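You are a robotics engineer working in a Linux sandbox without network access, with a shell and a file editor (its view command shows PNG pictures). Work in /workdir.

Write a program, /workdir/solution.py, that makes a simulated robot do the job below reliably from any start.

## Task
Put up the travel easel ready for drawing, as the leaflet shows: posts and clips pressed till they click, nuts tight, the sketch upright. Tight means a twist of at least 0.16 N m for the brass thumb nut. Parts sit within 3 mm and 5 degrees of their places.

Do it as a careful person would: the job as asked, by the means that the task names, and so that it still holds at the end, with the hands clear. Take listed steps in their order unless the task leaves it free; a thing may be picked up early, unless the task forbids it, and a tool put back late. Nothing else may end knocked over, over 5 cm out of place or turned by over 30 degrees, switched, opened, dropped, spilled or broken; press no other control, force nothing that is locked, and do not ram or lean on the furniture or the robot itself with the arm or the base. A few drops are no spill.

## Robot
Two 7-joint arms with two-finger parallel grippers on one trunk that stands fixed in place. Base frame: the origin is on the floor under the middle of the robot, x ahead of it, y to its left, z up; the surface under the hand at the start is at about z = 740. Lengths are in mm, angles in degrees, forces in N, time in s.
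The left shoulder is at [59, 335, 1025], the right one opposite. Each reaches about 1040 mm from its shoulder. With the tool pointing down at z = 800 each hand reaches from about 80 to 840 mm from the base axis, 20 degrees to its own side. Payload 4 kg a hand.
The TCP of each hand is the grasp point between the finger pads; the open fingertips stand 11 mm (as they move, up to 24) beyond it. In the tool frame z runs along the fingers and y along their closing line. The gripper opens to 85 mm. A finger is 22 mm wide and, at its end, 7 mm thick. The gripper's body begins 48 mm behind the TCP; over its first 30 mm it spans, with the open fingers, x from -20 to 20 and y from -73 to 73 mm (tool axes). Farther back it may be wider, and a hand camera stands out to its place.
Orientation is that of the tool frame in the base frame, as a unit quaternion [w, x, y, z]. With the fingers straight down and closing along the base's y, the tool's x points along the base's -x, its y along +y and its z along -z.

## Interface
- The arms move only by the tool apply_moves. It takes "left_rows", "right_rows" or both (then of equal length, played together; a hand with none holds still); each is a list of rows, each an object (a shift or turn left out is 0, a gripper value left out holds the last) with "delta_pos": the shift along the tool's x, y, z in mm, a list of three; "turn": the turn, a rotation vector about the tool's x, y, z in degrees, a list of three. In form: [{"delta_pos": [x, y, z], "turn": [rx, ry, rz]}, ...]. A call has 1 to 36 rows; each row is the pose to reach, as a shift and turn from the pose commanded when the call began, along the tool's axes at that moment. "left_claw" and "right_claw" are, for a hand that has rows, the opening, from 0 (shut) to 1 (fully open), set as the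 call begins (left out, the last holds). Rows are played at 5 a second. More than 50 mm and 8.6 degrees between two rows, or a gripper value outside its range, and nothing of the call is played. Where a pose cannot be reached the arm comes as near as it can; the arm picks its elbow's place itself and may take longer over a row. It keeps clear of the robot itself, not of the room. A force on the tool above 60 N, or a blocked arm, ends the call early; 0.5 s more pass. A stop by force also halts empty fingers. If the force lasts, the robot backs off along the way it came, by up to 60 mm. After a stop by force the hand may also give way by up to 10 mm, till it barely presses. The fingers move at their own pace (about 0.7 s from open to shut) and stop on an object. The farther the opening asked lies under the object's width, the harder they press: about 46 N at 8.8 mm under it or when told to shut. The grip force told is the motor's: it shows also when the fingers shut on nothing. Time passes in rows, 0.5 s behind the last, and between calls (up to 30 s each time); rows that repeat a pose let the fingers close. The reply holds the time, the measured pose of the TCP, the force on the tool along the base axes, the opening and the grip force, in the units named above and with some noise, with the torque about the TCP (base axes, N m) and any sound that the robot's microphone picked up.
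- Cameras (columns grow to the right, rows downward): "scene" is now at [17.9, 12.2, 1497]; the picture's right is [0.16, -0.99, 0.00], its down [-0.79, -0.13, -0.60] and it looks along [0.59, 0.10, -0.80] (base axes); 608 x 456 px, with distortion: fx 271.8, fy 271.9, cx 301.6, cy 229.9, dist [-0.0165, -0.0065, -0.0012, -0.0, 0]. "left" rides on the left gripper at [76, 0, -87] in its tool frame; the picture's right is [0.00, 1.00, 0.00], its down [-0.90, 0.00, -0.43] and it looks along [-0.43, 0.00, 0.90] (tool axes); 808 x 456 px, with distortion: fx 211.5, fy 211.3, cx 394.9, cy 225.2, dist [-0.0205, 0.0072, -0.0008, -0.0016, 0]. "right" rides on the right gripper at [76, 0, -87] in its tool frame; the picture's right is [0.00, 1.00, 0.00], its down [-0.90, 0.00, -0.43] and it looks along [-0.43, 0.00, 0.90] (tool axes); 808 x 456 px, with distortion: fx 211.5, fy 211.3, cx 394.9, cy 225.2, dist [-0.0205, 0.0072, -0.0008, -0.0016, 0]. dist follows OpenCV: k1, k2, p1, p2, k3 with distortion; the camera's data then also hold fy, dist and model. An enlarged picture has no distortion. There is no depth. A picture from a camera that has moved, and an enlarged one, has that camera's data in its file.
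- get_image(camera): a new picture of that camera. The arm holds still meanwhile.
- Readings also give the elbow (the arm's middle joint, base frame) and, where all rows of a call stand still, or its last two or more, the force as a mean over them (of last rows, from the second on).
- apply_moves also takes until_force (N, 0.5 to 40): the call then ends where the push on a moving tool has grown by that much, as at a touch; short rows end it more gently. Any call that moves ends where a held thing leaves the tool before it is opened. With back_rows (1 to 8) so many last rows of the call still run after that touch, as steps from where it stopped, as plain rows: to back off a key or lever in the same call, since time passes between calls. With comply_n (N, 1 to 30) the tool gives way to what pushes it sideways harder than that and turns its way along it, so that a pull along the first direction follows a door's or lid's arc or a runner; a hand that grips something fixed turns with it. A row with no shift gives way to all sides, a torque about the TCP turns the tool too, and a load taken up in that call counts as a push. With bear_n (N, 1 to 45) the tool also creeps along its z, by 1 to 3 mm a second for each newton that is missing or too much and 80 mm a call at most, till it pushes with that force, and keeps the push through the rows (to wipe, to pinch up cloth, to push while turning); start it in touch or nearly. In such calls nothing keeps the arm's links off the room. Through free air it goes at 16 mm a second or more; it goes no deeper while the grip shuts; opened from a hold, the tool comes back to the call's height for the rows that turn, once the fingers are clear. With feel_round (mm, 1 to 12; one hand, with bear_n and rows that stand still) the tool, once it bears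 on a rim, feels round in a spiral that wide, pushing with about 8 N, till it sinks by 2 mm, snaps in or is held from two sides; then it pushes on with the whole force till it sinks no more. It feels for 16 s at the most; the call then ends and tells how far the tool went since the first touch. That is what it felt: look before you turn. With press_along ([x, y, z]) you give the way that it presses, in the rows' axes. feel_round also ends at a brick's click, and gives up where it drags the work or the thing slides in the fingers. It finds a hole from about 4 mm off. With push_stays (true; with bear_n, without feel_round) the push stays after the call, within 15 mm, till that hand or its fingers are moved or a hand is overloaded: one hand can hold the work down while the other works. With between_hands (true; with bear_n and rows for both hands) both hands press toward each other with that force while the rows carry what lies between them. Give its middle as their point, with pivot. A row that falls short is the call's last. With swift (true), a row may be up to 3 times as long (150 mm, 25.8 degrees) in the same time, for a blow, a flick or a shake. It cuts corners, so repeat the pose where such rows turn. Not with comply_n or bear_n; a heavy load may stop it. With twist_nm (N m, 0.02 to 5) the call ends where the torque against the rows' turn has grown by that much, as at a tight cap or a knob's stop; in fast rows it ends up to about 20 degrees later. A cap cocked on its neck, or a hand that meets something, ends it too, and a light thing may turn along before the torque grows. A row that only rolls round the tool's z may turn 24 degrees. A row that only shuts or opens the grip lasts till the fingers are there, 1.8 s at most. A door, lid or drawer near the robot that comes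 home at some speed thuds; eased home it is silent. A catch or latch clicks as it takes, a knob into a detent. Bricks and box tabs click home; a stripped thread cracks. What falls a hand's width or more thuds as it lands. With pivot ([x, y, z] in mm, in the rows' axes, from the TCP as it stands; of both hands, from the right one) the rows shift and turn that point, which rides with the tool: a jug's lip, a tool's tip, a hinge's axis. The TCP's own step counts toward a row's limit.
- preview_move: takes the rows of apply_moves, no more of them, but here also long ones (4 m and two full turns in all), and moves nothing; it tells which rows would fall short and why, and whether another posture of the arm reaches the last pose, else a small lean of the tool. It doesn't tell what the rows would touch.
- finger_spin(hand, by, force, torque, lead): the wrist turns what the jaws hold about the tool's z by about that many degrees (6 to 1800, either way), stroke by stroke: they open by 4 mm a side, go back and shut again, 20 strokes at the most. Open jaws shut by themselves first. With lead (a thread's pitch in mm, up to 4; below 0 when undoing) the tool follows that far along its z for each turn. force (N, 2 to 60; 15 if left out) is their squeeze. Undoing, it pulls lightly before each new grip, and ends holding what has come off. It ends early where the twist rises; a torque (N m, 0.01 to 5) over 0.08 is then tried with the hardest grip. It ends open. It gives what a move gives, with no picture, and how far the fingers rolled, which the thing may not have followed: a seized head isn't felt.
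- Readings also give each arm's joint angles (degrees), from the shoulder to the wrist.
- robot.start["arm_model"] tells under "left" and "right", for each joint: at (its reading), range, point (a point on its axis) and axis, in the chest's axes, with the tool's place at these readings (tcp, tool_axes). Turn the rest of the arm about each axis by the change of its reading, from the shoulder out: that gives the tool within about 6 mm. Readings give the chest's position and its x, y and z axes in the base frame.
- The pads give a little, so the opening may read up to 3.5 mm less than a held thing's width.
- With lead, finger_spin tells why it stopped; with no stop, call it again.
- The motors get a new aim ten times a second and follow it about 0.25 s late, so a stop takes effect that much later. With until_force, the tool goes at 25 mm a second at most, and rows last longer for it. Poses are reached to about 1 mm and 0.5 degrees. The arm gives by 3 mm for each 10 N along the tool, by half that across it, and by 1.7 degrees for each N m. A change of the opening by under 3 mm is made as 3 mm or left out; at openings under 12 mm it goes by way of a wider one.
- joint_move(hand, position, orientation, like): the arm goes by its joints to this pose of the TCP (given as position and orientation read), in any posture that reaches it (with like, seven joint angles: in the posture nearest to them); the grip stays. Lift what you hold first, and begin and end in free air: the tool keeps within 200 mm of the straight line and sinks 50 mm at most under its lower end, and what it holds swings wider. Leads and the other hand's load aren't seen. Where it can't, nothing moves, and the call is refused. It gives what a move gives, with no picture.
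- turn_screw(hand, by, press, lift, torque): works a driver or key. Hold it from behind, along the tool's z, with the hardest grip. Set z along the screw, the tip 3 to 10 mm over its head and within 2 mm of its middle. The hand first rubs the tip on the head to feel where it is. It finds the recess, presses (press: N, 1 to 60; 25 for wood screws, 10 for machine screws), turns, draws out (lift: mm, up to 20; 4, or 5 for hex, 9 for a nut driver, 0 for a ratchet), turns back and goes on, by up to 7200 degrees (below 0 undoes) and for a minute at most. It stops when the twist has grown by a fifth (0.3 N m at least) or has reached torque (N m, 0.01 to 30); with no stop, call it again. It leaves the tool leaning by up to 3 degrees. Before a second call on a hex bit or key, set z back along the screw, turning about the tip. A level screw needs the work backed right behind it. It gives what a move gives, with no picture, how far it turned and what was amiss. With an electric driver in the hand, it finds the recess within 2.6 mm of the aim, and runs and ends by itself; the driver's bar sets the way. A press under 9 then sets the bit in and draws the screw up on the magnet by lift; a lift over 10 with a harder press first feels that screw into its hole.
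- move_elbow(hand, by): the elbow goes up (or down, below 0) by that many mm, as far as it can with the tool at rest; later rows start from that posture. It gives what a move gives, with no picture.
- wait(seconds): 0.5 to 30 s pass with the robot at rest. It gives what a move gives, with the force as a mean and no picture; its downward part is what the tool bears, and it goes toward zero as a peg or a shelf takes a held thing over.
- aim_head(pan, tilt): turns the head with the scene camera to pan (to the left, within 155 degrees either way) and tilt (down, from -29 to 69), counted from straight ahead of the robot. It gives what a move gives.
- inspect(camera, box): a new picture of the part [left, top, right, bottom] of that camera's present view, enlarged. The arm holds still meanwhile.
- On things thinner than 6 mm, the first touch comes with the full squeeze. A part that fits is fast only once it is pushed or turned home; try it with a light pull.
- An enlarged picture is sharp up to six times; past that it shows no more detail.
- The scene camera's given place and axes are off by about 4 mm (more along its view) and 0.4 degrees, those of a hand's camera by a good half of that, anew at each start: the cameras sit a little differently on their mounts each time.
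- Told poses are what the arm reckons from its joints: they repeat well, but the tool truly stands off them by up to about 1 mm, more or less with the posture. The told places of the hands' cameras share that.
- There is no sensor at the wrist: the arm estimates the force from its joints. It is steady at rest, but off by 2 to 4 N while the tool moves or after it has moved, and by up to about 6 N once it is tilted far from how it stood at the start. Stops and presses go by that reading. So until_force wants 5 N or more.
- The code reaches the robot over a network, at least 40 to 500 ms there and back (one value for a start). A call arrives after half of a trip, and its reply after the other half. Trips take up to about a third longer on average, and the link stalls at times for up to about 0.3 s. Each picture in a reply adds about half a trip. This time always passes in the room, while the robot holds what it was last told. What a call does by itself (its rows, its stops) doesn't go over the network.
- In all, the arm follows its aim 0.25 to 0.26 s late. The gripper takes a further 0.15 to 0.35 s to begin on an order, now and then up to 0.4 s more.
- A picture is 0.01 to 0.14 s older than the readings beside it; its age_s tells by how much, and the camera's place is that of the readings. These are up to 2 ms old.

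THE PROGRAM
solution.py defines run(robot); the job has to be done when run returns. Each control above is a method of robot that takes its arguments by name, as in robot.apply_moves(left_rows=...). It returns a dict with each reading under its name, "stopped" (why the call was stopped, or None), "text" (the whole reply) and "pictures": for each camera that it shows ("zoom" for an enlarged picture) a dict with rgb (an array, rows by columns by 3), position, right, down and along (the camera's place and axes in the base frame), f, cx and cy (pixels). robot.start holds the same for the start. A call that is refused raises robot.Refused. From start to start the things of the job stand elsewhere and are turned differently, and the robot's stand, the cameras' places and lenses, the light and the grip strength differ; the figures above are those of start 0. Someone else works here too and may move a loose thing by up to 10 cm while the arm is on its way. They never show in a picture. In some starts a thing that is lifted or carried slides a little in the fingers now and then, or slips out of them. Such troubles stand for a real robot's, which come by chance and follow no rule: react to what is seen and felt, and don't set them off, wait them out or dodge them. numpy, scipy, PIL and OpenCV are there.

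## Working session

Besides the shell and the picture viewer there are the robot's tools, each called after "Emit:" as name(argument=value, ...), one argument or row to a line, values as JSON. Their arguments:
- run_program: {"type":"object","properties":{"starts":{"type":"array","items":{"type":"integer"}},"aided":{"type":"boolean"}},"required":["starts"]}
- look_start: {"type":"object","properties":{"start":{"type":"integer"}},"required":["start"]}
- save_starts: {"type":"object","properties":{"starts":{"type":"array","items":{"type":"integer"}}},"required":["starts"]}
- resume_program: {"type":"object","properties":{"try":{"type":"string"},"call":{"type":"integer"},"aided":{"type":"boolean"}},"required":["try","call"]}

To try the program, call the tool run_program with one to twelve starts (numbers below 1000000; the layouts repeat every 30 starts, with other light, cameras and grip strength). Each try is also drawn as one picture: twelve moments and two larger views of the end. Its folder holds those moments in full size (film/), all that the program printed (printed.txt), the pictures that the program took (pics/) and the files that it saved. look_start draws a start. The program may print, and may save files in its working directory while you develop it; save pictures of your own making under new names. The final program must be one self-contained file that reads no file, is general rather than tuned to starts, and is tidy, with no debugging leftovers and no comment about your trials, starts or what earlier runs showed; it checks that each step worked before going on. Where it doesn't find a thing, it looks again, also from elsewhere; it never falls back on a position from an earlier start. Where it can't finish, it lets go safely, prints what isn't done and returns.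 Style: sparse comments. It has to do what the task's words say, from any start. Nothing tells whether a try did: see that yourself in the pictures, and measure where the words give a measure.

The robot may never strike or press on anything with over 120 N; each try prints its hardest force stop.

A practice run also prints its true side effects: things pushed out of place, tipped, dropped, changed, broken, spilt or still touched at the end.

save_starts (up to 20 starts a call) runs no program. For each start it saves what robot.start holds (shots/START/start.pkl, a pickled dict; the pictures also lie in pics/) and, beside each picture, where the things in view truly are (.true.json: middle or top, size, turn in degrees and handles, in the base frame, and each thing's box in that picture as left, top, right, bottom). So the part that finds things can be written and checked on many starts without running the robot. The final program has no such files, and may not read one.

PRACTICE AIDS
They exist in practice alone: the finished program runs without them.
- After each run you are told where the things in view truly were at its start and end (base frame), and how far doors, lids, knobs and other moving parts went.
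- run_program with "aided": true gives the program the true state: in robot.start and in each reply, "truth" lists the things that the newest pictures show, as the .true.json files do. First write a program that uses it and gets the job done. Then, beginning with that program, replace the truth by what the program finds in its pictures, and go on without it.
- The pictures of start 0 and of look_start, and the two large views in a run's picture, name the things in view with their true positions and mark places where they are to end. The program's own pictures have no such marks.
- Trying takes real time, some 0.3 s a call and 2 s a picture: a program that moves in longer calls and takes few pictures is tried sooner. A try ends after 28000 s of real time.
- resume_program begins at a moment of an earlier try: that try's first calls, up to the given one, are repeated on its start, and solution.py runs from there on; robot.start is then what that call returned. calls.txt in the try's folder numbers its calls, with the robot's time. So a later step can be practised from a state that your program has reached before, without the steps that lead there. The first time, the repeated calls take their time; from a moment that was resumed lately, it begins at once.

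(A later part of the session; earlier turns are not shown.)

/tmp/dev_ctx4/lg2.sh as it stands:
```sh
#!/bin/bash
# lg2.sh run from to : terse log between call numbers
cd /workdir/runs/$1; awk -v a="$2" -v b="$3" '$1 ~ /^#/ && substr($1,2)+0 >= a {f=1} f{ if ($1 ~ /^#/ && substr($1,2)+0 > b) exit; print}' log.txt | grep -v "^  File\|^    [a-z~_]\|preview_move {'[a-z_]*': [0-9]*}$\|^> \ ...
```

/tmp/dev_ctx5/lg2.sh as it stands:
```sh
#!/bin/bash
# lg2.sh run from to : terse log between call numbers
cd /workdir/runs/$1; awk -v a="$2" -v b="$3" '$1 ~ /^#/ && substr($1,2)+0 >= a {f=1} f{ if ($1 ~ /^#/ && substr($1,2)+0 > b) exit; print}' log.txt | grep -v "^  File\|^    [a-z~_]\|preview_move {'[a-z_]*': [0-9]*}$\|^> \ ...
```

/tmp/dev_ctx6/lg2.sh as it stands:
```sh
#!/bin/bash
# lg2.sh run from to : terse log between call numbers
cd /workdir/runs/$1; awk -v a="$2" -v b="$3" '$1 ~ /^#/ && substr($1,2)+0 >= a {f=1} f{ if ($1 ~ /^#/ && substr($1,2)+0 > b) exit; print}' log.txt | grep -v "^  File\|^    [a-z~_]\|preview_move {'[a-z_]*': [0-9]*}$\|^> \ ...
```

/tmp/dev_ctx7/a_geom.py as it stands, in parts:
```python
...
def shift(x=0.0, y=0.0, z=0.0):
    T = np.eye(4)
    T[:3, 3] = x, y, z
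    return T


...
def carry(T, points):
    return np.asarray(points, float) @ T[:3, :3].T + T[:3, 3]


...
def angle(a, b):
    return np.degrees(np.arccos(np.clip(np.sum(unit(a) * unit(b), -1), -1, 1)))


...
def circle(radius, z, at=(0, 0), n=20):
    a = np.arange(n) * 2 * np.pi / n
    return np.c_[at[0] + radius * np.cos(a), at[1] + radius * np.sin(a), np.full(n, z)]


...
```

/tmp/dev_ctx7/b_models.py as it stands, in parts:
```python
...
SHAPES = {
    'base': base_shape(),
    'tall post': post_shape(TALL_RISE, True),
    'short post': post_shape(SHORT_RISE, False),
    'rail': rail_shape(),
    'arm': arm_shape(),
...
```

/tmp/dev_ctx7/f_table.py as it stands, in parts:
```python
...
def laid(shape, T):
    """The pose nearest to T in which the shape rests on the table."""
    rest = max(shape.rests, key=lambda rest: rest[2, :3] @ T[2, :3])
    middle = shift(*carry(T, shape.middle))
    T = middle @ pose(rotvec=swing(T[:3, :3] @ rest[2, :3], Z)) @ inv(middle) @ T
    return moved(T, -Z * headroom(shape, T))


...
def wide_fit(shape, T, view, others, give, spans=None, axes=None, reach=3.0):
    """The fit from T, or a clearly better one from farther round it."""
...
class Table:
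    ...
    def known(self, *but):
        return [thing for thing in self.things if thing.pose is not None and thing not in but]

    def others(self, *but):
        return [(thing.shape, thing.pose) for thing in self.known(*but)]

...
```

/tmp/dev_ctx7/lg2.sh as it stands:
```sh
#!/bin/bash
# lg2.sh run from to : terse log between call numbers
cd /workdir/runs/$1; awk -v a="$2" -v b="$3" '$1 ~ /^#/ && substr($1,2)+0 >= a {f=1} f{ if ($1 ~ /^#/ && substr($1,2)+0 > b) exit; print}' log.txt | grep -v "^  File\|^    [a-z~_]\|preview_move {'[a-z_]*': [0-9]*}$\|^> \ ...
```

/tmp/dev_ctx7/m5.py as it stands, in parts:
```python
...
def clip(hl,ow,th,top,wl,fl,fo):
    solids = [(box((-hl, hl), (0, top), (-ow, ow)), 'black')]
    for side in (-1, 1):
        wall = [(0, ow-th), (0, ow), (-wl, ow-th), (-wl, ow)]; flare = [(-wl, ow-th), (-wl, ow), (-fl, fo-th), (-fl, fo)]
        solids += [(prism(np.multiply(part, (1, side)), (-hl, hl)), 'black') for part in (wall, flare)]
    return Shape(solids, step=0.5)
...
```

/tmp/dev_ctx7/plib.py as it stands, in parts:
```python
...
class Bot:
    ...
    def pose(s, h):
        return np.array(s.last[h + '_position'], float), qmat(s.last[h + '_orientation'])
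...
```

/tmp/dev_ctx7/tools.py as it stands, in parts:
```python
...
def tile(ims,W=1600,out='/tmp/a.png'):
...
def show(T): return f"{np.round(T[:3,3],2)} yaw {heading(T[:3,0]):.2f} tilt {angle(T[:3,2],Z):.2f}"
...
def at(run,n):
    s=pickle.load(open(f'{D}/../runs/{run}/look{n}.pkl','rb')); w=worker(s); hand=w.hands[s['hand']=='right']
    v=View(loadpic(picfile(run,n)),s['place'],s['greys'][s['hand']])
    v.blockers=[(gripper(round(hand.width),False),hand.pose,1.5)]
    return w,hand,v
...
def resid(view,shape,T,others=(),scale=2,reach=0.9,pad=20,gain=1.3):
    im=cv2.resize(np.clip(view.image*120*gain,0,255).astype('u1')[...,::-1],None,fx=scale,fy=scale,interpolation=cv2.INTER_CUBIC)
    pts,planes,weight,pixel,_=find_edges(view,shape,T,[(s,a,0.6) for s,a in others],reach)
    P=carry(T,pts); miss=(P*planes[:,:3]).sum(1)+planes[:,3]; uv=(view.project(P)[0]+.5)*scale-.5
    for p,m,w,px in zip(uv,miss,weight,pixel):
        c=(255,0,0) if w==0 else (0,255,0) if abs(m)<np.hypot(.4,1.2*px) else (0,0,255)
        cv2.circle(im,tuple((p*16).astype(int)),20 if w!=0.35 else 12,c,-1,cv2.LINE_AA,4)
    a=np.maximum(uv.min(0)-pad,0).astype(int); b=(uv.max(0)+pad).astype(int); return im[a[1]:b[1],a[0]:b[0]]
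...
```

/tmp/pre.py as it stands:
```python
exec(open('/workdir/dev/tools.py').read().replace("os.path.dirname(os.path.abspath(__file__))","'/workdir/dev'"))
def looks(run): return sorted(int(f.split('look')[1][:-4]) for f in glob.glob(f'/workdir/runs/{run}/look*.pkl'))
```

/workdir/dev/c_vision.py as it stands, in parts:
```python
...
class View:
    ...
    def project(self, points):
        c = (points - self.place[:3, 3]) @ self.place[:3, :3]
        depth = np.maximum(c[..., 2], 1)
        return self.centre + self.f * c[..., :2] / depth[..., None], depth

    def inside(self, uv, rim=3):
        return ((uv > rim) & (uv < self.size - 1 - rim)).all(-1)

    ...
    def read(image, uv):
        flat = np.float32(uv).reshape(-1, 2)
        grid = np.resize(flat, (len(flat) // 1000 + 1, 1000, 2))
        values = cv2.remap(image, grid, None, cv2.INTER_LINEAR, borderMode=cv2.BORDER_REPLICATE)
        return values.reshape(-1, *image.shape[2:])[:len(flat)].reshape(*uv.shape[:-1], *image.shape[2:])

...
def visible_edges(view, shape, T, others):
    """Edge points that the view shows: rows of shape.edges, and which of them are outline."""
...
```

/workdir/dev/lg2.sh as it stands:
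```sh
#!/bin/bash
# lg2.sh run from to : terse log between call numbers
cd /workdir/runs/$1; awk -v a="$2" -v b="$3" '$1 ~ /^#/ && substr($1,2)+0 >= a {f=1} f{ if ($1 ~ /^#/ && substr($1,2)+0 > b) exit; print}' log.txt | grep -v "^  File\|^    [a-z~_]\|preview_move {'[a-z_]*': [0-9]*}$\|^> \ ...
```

```bash
cd /workdir/dev; ./lg2.sh 025_start23 330 412 170; sed -n 459,470p ../runs/025_start29/log.txt | cut -c1-200; ./lg2.sh 025_start29 370 382 170; sed -n 138,152p ../runs/025_start37/log.txt | cut -c1-220
```

```text
#332 {L14, claw: 1.0} p[435.8,-349.9,828.6] F[0.8,0.9,-0.8] w85.3 g0.0
#334 {L5, claw: 0.59} p[461.3,-345.5,801.7] F[0.1,0.1,1.3] w50.4 g0.0
#335 {L13, until_force: 9} p[483.7,-344.9,777.1] F[-1.8,1.3,1.9] w50.4 g0.1
feel left -0.7
#336 {L1, claw: 0.0} p[483.4,-345.1,777.6] F[-1.2,0.1,2.1] w40.0 g35.3
#337 {L5} p[483.6,-345.6,812.3] F[0.5,0.3,2.9] w40.0 g35.1
fits 1.00/0.92 0.62/0.97 0.63/0.97 0.30/0.66 0.32/0.54 0.54/0.92 0.30/0.63 0.41/0.85 0.43/0.98 0.22/0.48 0.41/0.85 0.44/0.98 0.23/0.50 0.37/0.83
took True [ 4.5  0.1 22.6] r[-100.6 -100.9   42.2]
#339 {L21} p[587.2,211.7,960.3] F[0.9,1.9,-0.5] w40.0 g35.4
#340 {L3} p[586.7,211.4,930.8] F[0.0,2.5,-0.2] w40.0 g35.6
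> aim left the left clip
fits 1.00/0.98
held [ 4.3  0.1 22.2] r[-101.  -101.2   41.7]
fits 0.74/0.71 0.75/0.70 0.46/0.69 0.53/0.63 0.79/0.70 0.48/0.69
easel [461.6 140.6 739.5] r[  0.2  -0.  -86.7]
#342 {L2} p[570.4,211.1,922.9] F[0.5,-0.1,-0.6] w40.0 g35.4
#343 {L15, until_force: 8} p[552.3,210.6,914.7] F[1.7,2.1,1.2] w40.0 g36.0
feel left -0.1
> aim left the left clip
fits 1.00/0.98
held [ 4.5  0.  22. ] r[-101.1 -101.3   41.6]
fits 0.80/0.72 0.79/0.71 0.72/0.70 0.58/0.77 0.81/0.72 0.50/0.67
easel [461.4 140.7 739.6] r[  0.3  -0.1 -86.6]
#345 {L1, claw: 0.59} p[552.2,210.7,914.5] F[1.7,2.1,-0.3] w50.0 g0.0
#346 {L6} p[575.9,212.2,980.4] F[-0.6,0.2,0.0] w50.0 g0.1
fits 0.55/0.77 0.47/0.76 0.28/0.66 0.49/0.74 0.64/0.72 0.49/0.75
easel [462.4 140.7 739.4] r[  0.5  -0.4 -86.7]
fits 0.55/0.77 0.47/0.76 0.28/0.66 0.49/0.74 0.64/0.72 0.49/0.75 0.55/0.98 0.55/0.98 0.65/1.00 0.68/0.99 0.79/1.00 0.65/0.99 0.82/0.99
check the left clip off inf [ 0.2 -0.6 -0.1 -0.7  0.1  0.3] 0.82 0.99
#349 {L18, claw: 1.0} p[521.8,193.8,979.0] F[0.9,2.5,-0.1] w85.3 g0.0
fits 0.41/0.89 0.80/0.90 0.64/0.86 0.63/0.91 0.81/0.88 0.56/0.86
easel [459.1 138.9 740.3] r[ -0.1   0.1 -87.1]
fits 0.41/0.89 0.80/0.90 0.64/0.86 0.63/0.91 0.81/0.88 0.56/0.86 0.23/0.55 0.23/0.55 0.87/1.00 0.59/0.97 0.63/0.95 0.92/1.00 0.91/1.00
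check the left clip off 9.6 [ 0.6 -0.7  0.1  0.1 -0.1  0.1] 0.91 1.0
> fasten_clip the left clip
#352 {L18, claw: 0.0} p[573.2,210.3,947.1] F[0.8,-0.1,1.7] w0.0 g20.4
#354 {R21, claw: 0.0} p[355.2,6.4,921.9] F[-0.7,0.5,-0.6] w0.0 g28.8
#355 {R8, claw: 0.0} p[340.1,198.0,864.7] F[0.0,-1.1,0.0] w0.0 g29.3
#356 {R5} p[339.6,197.5,827.5] F[-1.2,0.4,-0.6] w0.0 g28.6
#357 {R2} p[348.0,198.4,833.2] F[-1.9,0.5,0.4] w0.0 g26.0
#358 {L5} p[570.3,210.1,913.2] F[0.4,1.9,0.5] w0.0 g20.3
#359 {L10, until_force: 7} p[556.9,208.3,907.2] F[6.5,2.5,3.7] w0.0 g25.9
feel left 5.1
#360 {L6, bear_n: 14.66, press_along: [-0.87, 0.0, 0.49]} p[555.1,209.1,907.8] F[13.9,1.6,5.9] w0.0 g26.0
#361 {L6, bear_n: 22.66, press_along: [-0.88, -0.0, 0.48]} p[552.7,210.0,907.2] F[20.3,2.9,8.3] w0.0 g26.0
#362 {L6, bear_n: 30.66, press_along: [-0.88, -0.0, 0.47]} p[549.3,211.0,907.3] F[25.9,6.0,11.4] w0.0 g26.0 | heard: snap
#363 {L6, bear_n: 2.16, press_along: [-0.89, -0.0, 0.46]} p[552.6,208.7,905.0] F[4.0,3.5,2.3] w0.0 g26.0
#364 {L2} p[559.1,208.9,906.5] F[0.4,1.2,0.0] w0.0 g20.0
#365 {L6} p[565.8,209.1,977.3] F[0.6,1.3,-2.2] w0.0 g20.0
#366 {R2} p[342.0,197.8,829.8] F[-0.5,-0.4,0.3] w0.0 g29.5
#367 {R2} p[337.9,198.6,829.4] F[-0.5,-0.5,-0.2] w0.0 g28.9
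#368 {R6} p[338.2,198.8,900.0] F[0.4,-0.1,-0.1] w0.0 g28.2
> send_home right
#370 {R21, claw: 1.0} p[443.4,-407.4,1000.4] F[-0.9,-0.5,0.5] w85.0 g0.1
#371 {R7, claw: 1.0} p[399.1,-569.7,1029.2] F[-0.1,-1.1,0.4] w85.0 g0.0
#372 {L1, claw: 1.0} p[566.0,208.7,976.9] F[1.2,1.2,-1.9] w85.3 g0.0
fits 0.51/0.82 0.73/0.78 0.41/0.71 0.40/0.81 0.77/0.78 0.40/0.79
easel [460.6 141.5 739.1] r[  0.7  -0.7 -86.2]
fits 0.51/0.82 0.73/0.78 0.41/0.71 0.40/0.81 0.77/0.78 0.40/0.79 0.95/0.92
check the left clip off 1.3 [ 1.3 -0.2  0.1 -0.6 -0.2 -0.1] 0.95 0.92
=== step 13 the right clip call 373 real 1353
plan clip at [298. -22. 765.] cost 4.8 0.2s [(0, 256, R, 0, 0.0, 0.0), (256, 2, L, 60, 1.3, 0.0)]
> take right clip  
> send_home left
#375 {L13, claw: 1.0} p[399.3,569.7,1031.0] F[1.6,-0.9,0.4] w85.3 g0.0
#377 {R21, claw: 1.0} p[291.6,-16.0,852.2] F[0.7,-1.2,0.5] w85.0 g0.0
#379 {R5, claw: 0.59} p[295.5,-14.0,814.6] F[-0.1,0.8,1.0] w50.0 g0.1
#380 {R13, until_force: 9} p[295.4,-13.9,782.0] F[-0.6,0.5,0.6] w50.0 g0.1
feel left -0.5
#381 {R1, claw: 0.0} p[295.5,-13.7,782.3] F[-0.6,0.5,0.8] w40.0 g35.8
#382 {R5} p[295.4,-14.1,818.0] F[-0.6,-0.2,-0.7] w40.0 g36.5
fits 1.00/0.97 0.24/0.84 0.33/0.84 0.22/0.63 0.24/0.84 0.32/0.87 0.21/0.62 0.31/0.84 0.39/0.95 0.28/0.62 0.34/0.87 0.39/0.95 0.35/0.87 0.63/0.96
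took True [-7.9  0.  17.5] r[-69.3 -69.1  69.1]
> lay_down right 
#384 {R16} p[620.1,-207.0,795.7] F[-1.0,-0.3,0.3] w40.0 g35.4
fits 1.00/0.98
held [-8.3  0.  17. ] r[-68.7 -68.5  69.5]
#386 {R2} p[619.9,-206.0,789.2] F[-0.5,0.8,0.2] w40.0 g35.4
#387 {R8, until_force: 6} p[620.4,-207.0,782.7] F[-0.3,1.4,1.9] w40.0 g35.6
feel left 2.5
#388 {R1, claw: 0.59} p[620.3,-207.0,782.6] F[0.1,1.4,-0.6] w50.0 g0.1
#389 {R6} p[620.4,-205.5,851.0] F[-0.1,-0.4,-0.5] w50.0 g0.1
plan clip at [ 620. -215.  765.] cost 1.3 0.3s [(0, 2, L, 60, 1.3, 0.0)]
> take left clip  
> send_home right
#391 {R15, claw: 1.0} p[398.7,-569.4,1031.0] F[0.5,-0.6,-0.4] w85.3 g0.0
#393 {L21, claw: 1.0} p[620.7,-133.5,882.5] F[-1.0,2.0,-0.9] w85.3 g0.0
#394 {L4, claw: 1.0} p[619.4,-133.3,810.0] F[-0.5,2.4,-1.1] w85.3 g0.1
#396 {L5, claw: 0.59} p[620.4,-166.5,790.5] F[-0.1,1.7,-0.9] w50.0 g0.0
#397 {L13, until_force: 9} p[620.0,-193.9,775.0] F[-0.3,1.7,-0.8] w50.0 g0.1
feel left 0.3
#398 {L1, claw: 0.0} p[620.0,-194.0,775.0] F[-0.3,0.4,-1.1] w40.0 g35.8
#399 {L5} p[619.6,-193.9,810.5] F[-2.8,0.7,-1.8] w40.0 g35.7
fits 1.00/0.98 0.54/0.95 0.65/0.93 0.39/0.88 0.39/0.86 0.56/0.92 0.36/0.50 0.52/0.88 0.64/0.97 0.38/0.47 0.33/0.87 0.55/0.88 0.38/0.47 0.68/0.95
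took True [ 1.8  0.  23.6] r[-23.5  23.4 -87.7]
#401 {L21} p[588.6,84.5,933.0] F[0.6,0.3,-0.2] w40.0 g35.9
#402 {L2} p[587.6,85.3,933.5] F[1.3,0.7,-0.5] w40.0 g35.9
> aim left the right clip
fits 1.00/0.99
held [ 1.8 -0.  23.2] r[-23.2  23.2 -87.9]
fits 0.76/0.71 0.78/0.72 0.50/0.80 0.48/0.74 0.83/0.80 0.52/0.72
easel [459.1 141.9 739.4] r[  0.1  -0.2 -86.3]
#404 {L2} p[572.1,84.3,924.0] F[-0.8,0.7,-0.1] w40.0 g36.0
#405 {L15, until_force: 8} p[554.5,83.0,916.2] F[-0.4,1.1,1.3] w40.0 g36.1
feel left 0.5
> aim left the right clip
fits 1.00/0.99
held [ 1.6 -0.  23.3] r[-23.   23.2 -88. ]
fits 0.65/0.79 0.65/0.80 0.44/0.76 0.36/0.71 0.68/0.77 0.40/0.71
easel [458.6 141.8 739.7] r[  0.1  -0.1 -86.3]
#407 {L1, claw: 0.59} p[554.5,83.2,915.7] F[-0.3,0.4,0.1] w50.0 g0.1
#408 {L6} p[559.8,83.6,985.3] F[-0.5,0.3,-2.0] w50.0 g0.0
! measure_easel: the easel is not where it was
fits 0.44/0.88 0.46/0.89 0.29/0.79 0.25/0.81 0.47/0.87 0.22/0.79
! check: the easel is not where it was
fits 0.44/0.88 0.46/0.89 0.29/0.79 0.25/0.81 0.47/0.87 0.22/0.79
> find_lost 
> survey 
> send_home left
#411 {L15, claw: 1.0} p[400.9,570.5,1029.0] F[-1.9,1.5,0.6] w85.3 g0.0
#412 joint_move {hand: left, position: [400.0, 570.0, 1030.0], orientation: [0.0, 1.0, 0.08, -0.0], like: [-35, 20, 0, 88, 0, 72, 26]} p[400.4,569.8,1030.3] F[-0.3,0.4,0.
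=== step 9 the right nut call 235 real 842
> put the right nut
   plan nut at [ 387. -325.  752.] cost inf 0.2s []
   plan nut at [ 387. -325.  752.] cost inf 0.7s []
> find_lost 
> survey 
> send_home right
   #236 preview_move {'right_rows': 28}
   #237 apply_moves {'right_rows': 21, 'right_claw': 1.0} t719 p[483.9,-390.7,1002.7] F[1.4,-0.2,0.0] w85.1 g0.0 j[14,15,29,99,-8,62,17]
   #238 apply_moves {'right_rows': 2} t720 p[480.6,-391.3,1002.1] F[2.1,0.9,0.4] w85.1 g0.1 j[15,14,29,100,-8,61,16]
   #239 apply_moves {'right_rows': 9, 'right_claw': 1.0} t723 p[399.8,-569.4,1029.8] F[1.5,0.1,0.2] w85.1 g0.1 j[-9,17,36,92,-10,74,37]
   #240 joint_move {'hand': 'right', 'position': [400.0, -570.0, 1030.0], 'orientation': [-0.0, 1.0, -0.08, -0.0], 'like': [-35, 20, 0, 88, 0, 72, 26]} t725 p[400.1,-569.8,1030.2] F[-0.1,0.3,-1.2] w85
#372 {L15, claw: 1.0} p[399.7,570.2,1029.9] F[-0.2,0.1,-0.8] w85.1 g0.2
#374 {R12, claw: 1.0} p[313.0,-232.5,841.7] F[0.5,0.2,0.1] w84.9 g0.1
#376 {R5, claw: 0.59} p[293.8,-229.7,808.3] F[1.9,0.6,0.8] w49.9 g0.0
#377 {R13, until_force: 9} p[279.2,-224.4,780.1] F[1.6,0.0,1.1] w49.9 g0.1
feel left -0.2
#378 {R1, claw: 0.0} p[279.3,-224.4,780.1] F[1.6,-0.1,1.3] w0.0 g28.8
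#379 {R1, claw: 0.59} p[279.3,-224.4,780.1] F[1.5,0.0,1.2] w49.9 g0.0
#380 {R6} p[313.4,-233.5,841.1] F[2.0,-0.2,-0.8] w49.9 g0.0
! take: the clip did not come between the fingers
fits 1.00/0.98 0.26/0.96 0.46/0.98 0.39/0.97 0.26/0.98 0.46/0.98 0.37/0.97 0.49/0.96 0.46/0.96 0.35/0.61 0.22/0.59 0.44/0.97 0.36/0.61 0.60/0.95
> find_lost 
> survey 
> send_home right
#382 {R12, claw: 1.0} p[400.9,-570.7,1028.5] F[0.3,1.5,-1.0] w85.1 g0.0
   plan short post at [ 641. -109.  750.] cost 7.5 0.6s [(0, 119, 'R', 90, 0.2, 0.3), (119, 1, 'R', 45, 1.1, 2.4)]
   plan short post at [ 774. -229.  750.] cost 12.0 0.4s [(0, 119, 'R', 90, 2.5, 2.5), (119, 1, 'R', 45, 1.1, 2.4)]
> take right short post  
   #79 preview_move {'right_rows': 5}
   #80 apply_moves {'right_rows': 6, 'right_claw': 1.0} t165 p[655.3,-107.1,838.0] F[0.9,-0.6,1.6] w85.3 g0.0 j[19,55,-4,57,4,68,-11]
   #82 apply_moves {'right_rows': 5, 'right_claw': 0.35} t168 p[655.5,-105.4,800.6] F[0.2,-0.3,1.1] w29.9 g0.1 j[19,58,-4,58,4,64,-11]
   #83 apply_moves {'right_rows': 13, 'until_force': 9} t172 p[656.1,-106.1,768.2] F[0.6,-0.2,0.8] w29.9 g0.0 j[19,60,-4,60,4,60,-11]
     feel left -0.3
   #84 apply_moves {'right_rows': 1, 'right_claw': 0.0} t173 p[656.1,-106.1,768.2] F[0.5,-0.2,0.8] w0.0 g32.5 j[19,60,-4,60,4,60,-11]
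   #85 apply_moves {'right_rows': 1, 'right_claw': 0.35} t174 p[656.1,-106.1,768.2] F[0.7,-0.2,0.8] w29.9 g0.1 j[19,60,-4,60,4,60,-11]
   #86 apply_moves {'right_rows': 6} t176 p[656.1,-106.3,838.5] F[-0.1,-0.2,1.2] w29.9 g0.0 j[19,55,-4,57,4,68,-11]
! take: the short post did not come between the fingers
     fits 0.99/0.98 0.74/0.89 0.74/0.89 0.43/0.78 0.28/0.60 0.76/0.88 0.43/0.78 0.68/0.89 0.68/0.89 0.34/0.77 0.28/0.81 0.68/0.89 0.30/0.77 0.71/0.91
> find_lost 
> survey 
```

```bash
cd /workdir/dev; cat mont.py; ls ../runs/025_start23/v03[3-9]* ../runs/025_start23/v04[0-1]* ../runs/025_start23/v050*; ls ../runs/025_start29/v037* ../runs/025_start29/v038*; ls ../runs/025_start37/v00[789]*
```

```text
import sys, cv2, numpy as np
# mont.py out cols scale rot files...
out, cols, sc, rot = sys.argv[1], int(sys.argv[2]), float(sys.argv[3]), int(sys.argv[4])
ims=[]
for f in sys.argv[5:]:
    im=cv2.imread(f)
    if rot: im=np.ascontiguousarray(im[::-1,::-1])
    im=cv2.resize(im,None,fx=sc,fy=sc,interpolation=cv2.INTER_AREA if sc<1 else cv2.INTER_CUBIC)
    cv2.putText(im,f.split('/')[-1][:-4],(3,13),0,0.45,(0,255,255),1)
    ims.append(im)
H=max(i.shape[0] for i in ims); W=max(i.shape[1] for i in ims)
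rows=(len(ims)+cols-1)//cols
M=np.zeros((rows*H,cols*W,3),np.uint8)
for k,i in enumerate(ims): M[k//cols*H:k//cols*H+i.shape[0],k%cols*W:k%cols*W+i.shape[1]]=i
cv2.imwrite(out,M)
../runs/025_start23/v0330_easel.jpg
../runs/025_start23/v0333_pre.jpg
../runs/025_start23/v0341_easel.jpg
../runs/025_start23/v0344_easel.jpg
../runs/025_start23/v0347_easel.jpg
../runs/025_start23/v0350_easel.jpg
../runs/025_start23/v0373_easel.jpg
../runs/025_start23/v0378_pre.jpg
../runs/025_start23/v0385_pre.jpg
../runs/025_start23/v0395_pre.jpg
../runs/025_start23/v0403_easel.jpg
../runs/025_start23/v0406_easel.jpg
../runs/025_start23/v0409_fail_measure_easel.jpg
../runs/025_start23/v0504_fail_measure_easel.jpg
../runs/025_start29/v0370_easel.jpg
../runs/025_start29/v0375_pre.jpg
../runs/025_start37/v0070_easel.jpg
../runs/025_start37/v0078_easel.jpg
../runs/025_start37/v0081_pre.jpg
../runs/025_start37/v0098_pre.jpgls: cannot access '../runs/025_start29/v038*': No such file or directory
```

```bash
cd /workdir/dev; grep "check the board\|check the pad" ../runs/025_start*/log.txt | grep off | cut -d/ -f3- ; grep -A14 "did not come" ../runs/025_start37/log.txt | tail -1;  grep "plan short" ../runs/025_start37/log.txt | head -4 | cut -c1-60; grep "plan clip" ../runs/025_start29/log.txt | cut -c1-60; cat > /tmp/q.py <<'E'
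exec(open('/tmp/pre.py').read())
ims=[]
for n in (347,409,504,406):
    w,h,v=at('025_start23',n); e=w.easel
    f=wide_fit(e.shape, laid(SHAPES['base'], e.pose), v, w.table.others(e),(3, 3, 0.6, 0.2, 0.2, 0.5), (12, 12, 0, 0, 0, 2), shift(*e.middle))
    print(f.support,show(f.pose)); ims.append(resid(v,e.shape,f.pose,w.table.others(e),1,pad=400))
tile(ims,1640)
E
python /tmp/q.py
```

```text
025_start22/log.txt:     check the board off 0.9 [ 0.7 -0.6 -0.2 -0.1 -0.1 -0. ] 0.87 1.0
025_start22/log.txt:     check the pad off 1.3 [ 0.8 -0.4 -1.2 -0.1 -0.6  0.2] 0.98 0.78
025_start23/log.txt:     check the board off 0.2 [ 0.1 -0.1  0.4  0.1 -0.2  0.1] 0.76 0.95
025_start23/log.txt:     check the pad off 3.8 [-0.9 -1.   0.1 -0.1 -0.3 -0.8] 0.46 0.85
025_start23/log.txt:     check the pad off 1.7 [ 1.6  0.3 -0.7 -0.4  0.3  0.3] 1.0 0.94
025_start26/log.txt:     check the board off 1.2 [ 0.  -1.2 -0.2  0.2 -0.4  0.1] 0.8 0.96
025_start26/log.txt:     check the pad off 0.7 [-0.7 -0.2 -0.9  0.  -0.4  0.1] 1.0 0.92
025_start28/log.txt:     check the board off 0.7 [ 0.  -0.1  0.4  0.1 -0.3  0.1] 0.74 0.99
025_start28/log.txt:     check the pad off 1.3 [ 1.1 -0.3 -1.3 -0.2 -0.   0.1] 1.0 0.91
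025_start29/log.txt:     check the board off 0.7 [ 0.8  0.5  0.2 -0.2 -0.2 -0.1] 0.87 0.97
025_start29/log.txt:     check the pad off 1.5 [ 1.2 -0.3 -0.9 -0.2 -0.5  0.2] 0.98 0.87
025_start37/log.txt:     check the board off 0.4 [-0.2 -0.3  0.2 -0.1  0.4 -0.1] 0.79 0.99
025_start37/log.txt:     check the pad off 0.8 [-0.6 -0.2 -1.1 -0.1 -0.4 -0.1] 0.98 0.82
025_start57/log.txt:     check the board off 0.9 [ 1.   0.5  0.3  0.   0.1 -0.2] 0.86 0.97
025_start57/log.txt:     check the pad off 0.7 [ 0.1 -0.1 -0.9 -0.1 -0.3  0. ] 0.98 0.61
   #100 apply_moves {'right_rows': 11, 'right_claw': 1.0} t195 p[640.4,-29.9,836.0] F[1.0,-0.4,1.1] w85.3 g0.1 j[37,49,12,74,-4,44,-24]
   plan short post at [ 641. -109.  750.] cost 7.5 0.6s [(0,
   plan short post at [ 774. -229.  750.] cost 12.0 0.4s [(0
   plan short post at [649. -30. 750.] cost 7.8 0.8s [(0, 51
   plan short post at [ 774. -229.  750.] cost 12.0 1.1s [(0
   plan clip at [ 410. -244.  765.] cost 4.8 0.2s [(0, 301, 
   plan clip at [ 265. -219.  765.] cost 5.3 0.1s [(0, 289, 
   plan clip at [ 681. -245.  765.] cost 1.2 0.1s [(0, 2, 'L
   plan clip at [ 265. -219.  765.] cost 5.8 0.3s [(0, 310, 
   plan clip at [ 291. -304.  765.] cost 6.2 0.3s [(0, 328, 
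   plan clip at [ 695. -170.  765.] cost 1.6 0.2s [(0, 1, 'R
0.6427639741124479 [462.64 140.56 739.91] yaw -86.66 tilt 0.43
0.6556721515716917 [458.58 141.87 740.13] yaw -86.29 tilt 0.44
0.6240324320934418 [455.59 142.05 740.19] yaw -86.38 tilt 0.49
0.5380968748816506 [458.62 141.86 739.81] yaw -86.35 tilt 0.05
```

View /tmp/a.png

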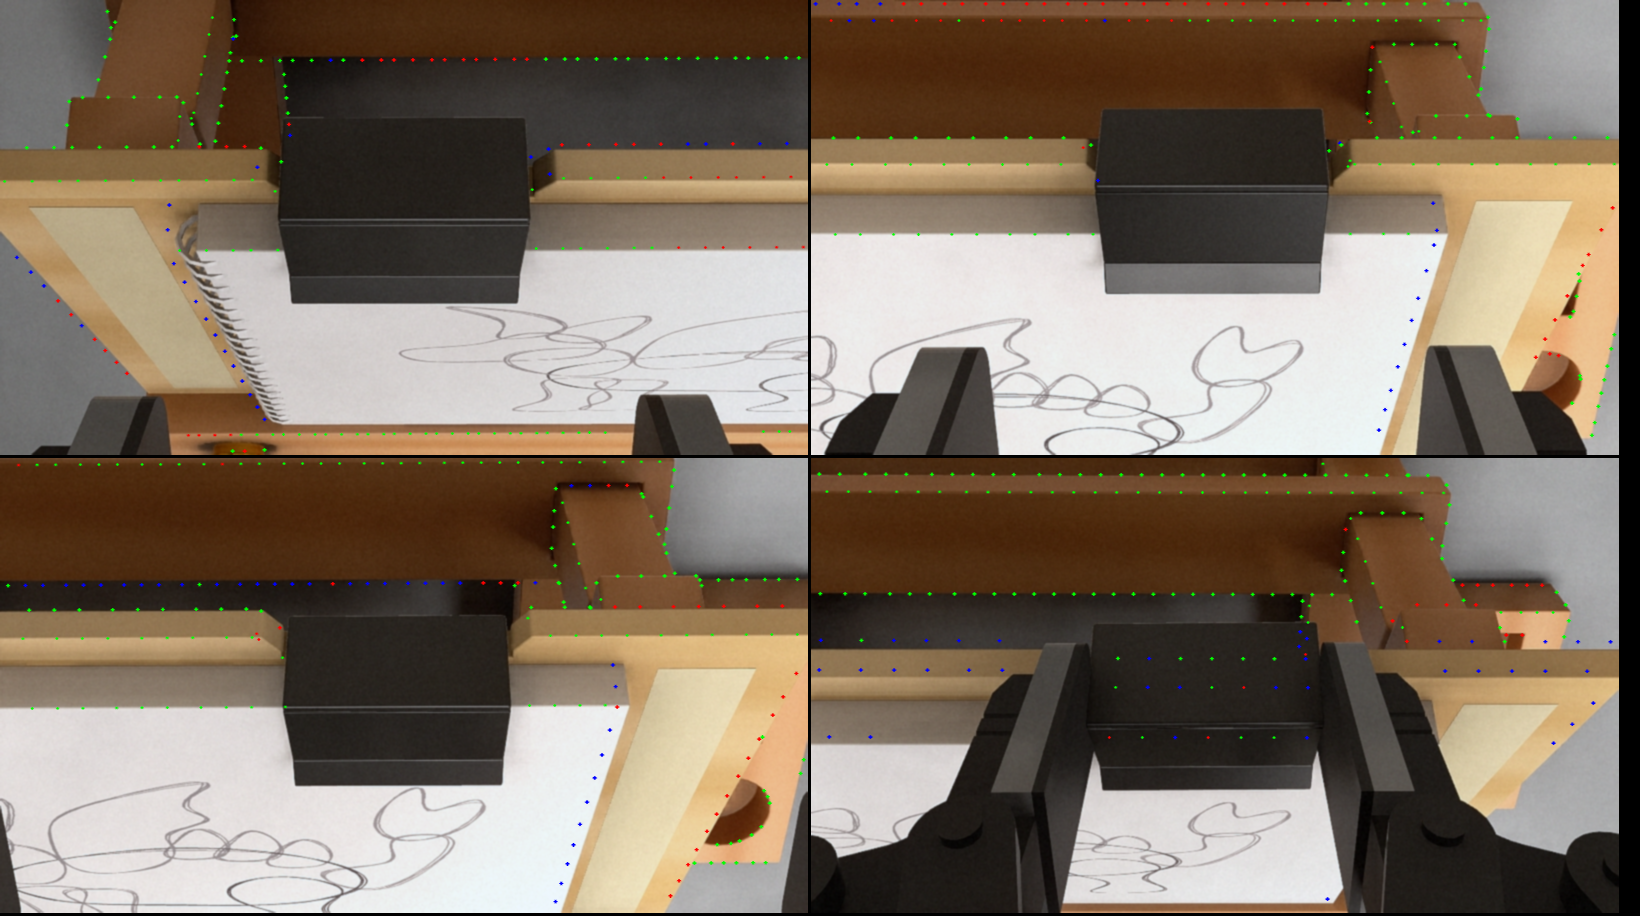

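```bash
cd /workdir/dev; cat > /tmp/q.py <<'E'
exec(open('/tmp/pre.py').read())
ims=[]
def crop(v,mid,r=22,size=380,items=()):
    uv,d=v.project(mid); h=r*v.f/d; s=size/(2*h)
    M=np.array([[s,0,size/2-s*uv[0]],[0,s,size/2-s*uv[1]]])
    im=cv2.warpAffine(np.clip(v.image*150,0,255).astype('u1')[...,::-1],M,(size,size),flags=cv2.INTER_CUBIC)
    for sh,T in items:
        rows,outl,_=visible_edges(v,sh,T,[])
        for p,o in zip(v.project(carry(T,rows[:,:3]))[0]@M[:,:2].T+M[:,2],outl): cv2.circle(im,tuple((p*16).astype(int)),14,(0,255,0) if o else (255,0,255),-1,cv2.LINE_AA,4)
    cv2.putText(im,f'{angle(v.place[:3,3]-mid,Z):.0f}deg {d:.0f}mm',(3,13),0,0.5,(0,255,255),1)
    return im
open('/tmp/pre.py','a').write(open('/tmp/q.py').read().split('ims=[]\n')[1].split("open('/tmp/pre.py','a')")[0]) if 'def crop' not in open('/tmp/pre.py').read() else 0
for run,ns in (('024_start48',looks('024_start48')),):
  for n in ns:
    if not 195<n<300: continue
    w,h,v=at(run,n)
    if h.thing and h.thing.kind=='nut':
        T=h.pose@h.held; ims.append(crop(v,carry(T,h.thing.shape.middle),items=[(h.thing.shape,T)])); cv2.putText(ims[-1],str(n),(3,33),0,0.5,(0,255,255),1); continue
    for t in w.table.known():
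        if t.kind=='nut' and v.inside(v.project(t.middle)[0]) and v.f/v.project(t.middle)[1]>1.2:
            ims.append(crop(v,t.middle,items=[(t.shape,t.pose)])); cv2.putText(ims[-1],str(n),(3,33),0,0.5,(0,255,255),1)
tile(ims[:12])
E
python /tmp/q.py
```

```text
(no output)
```

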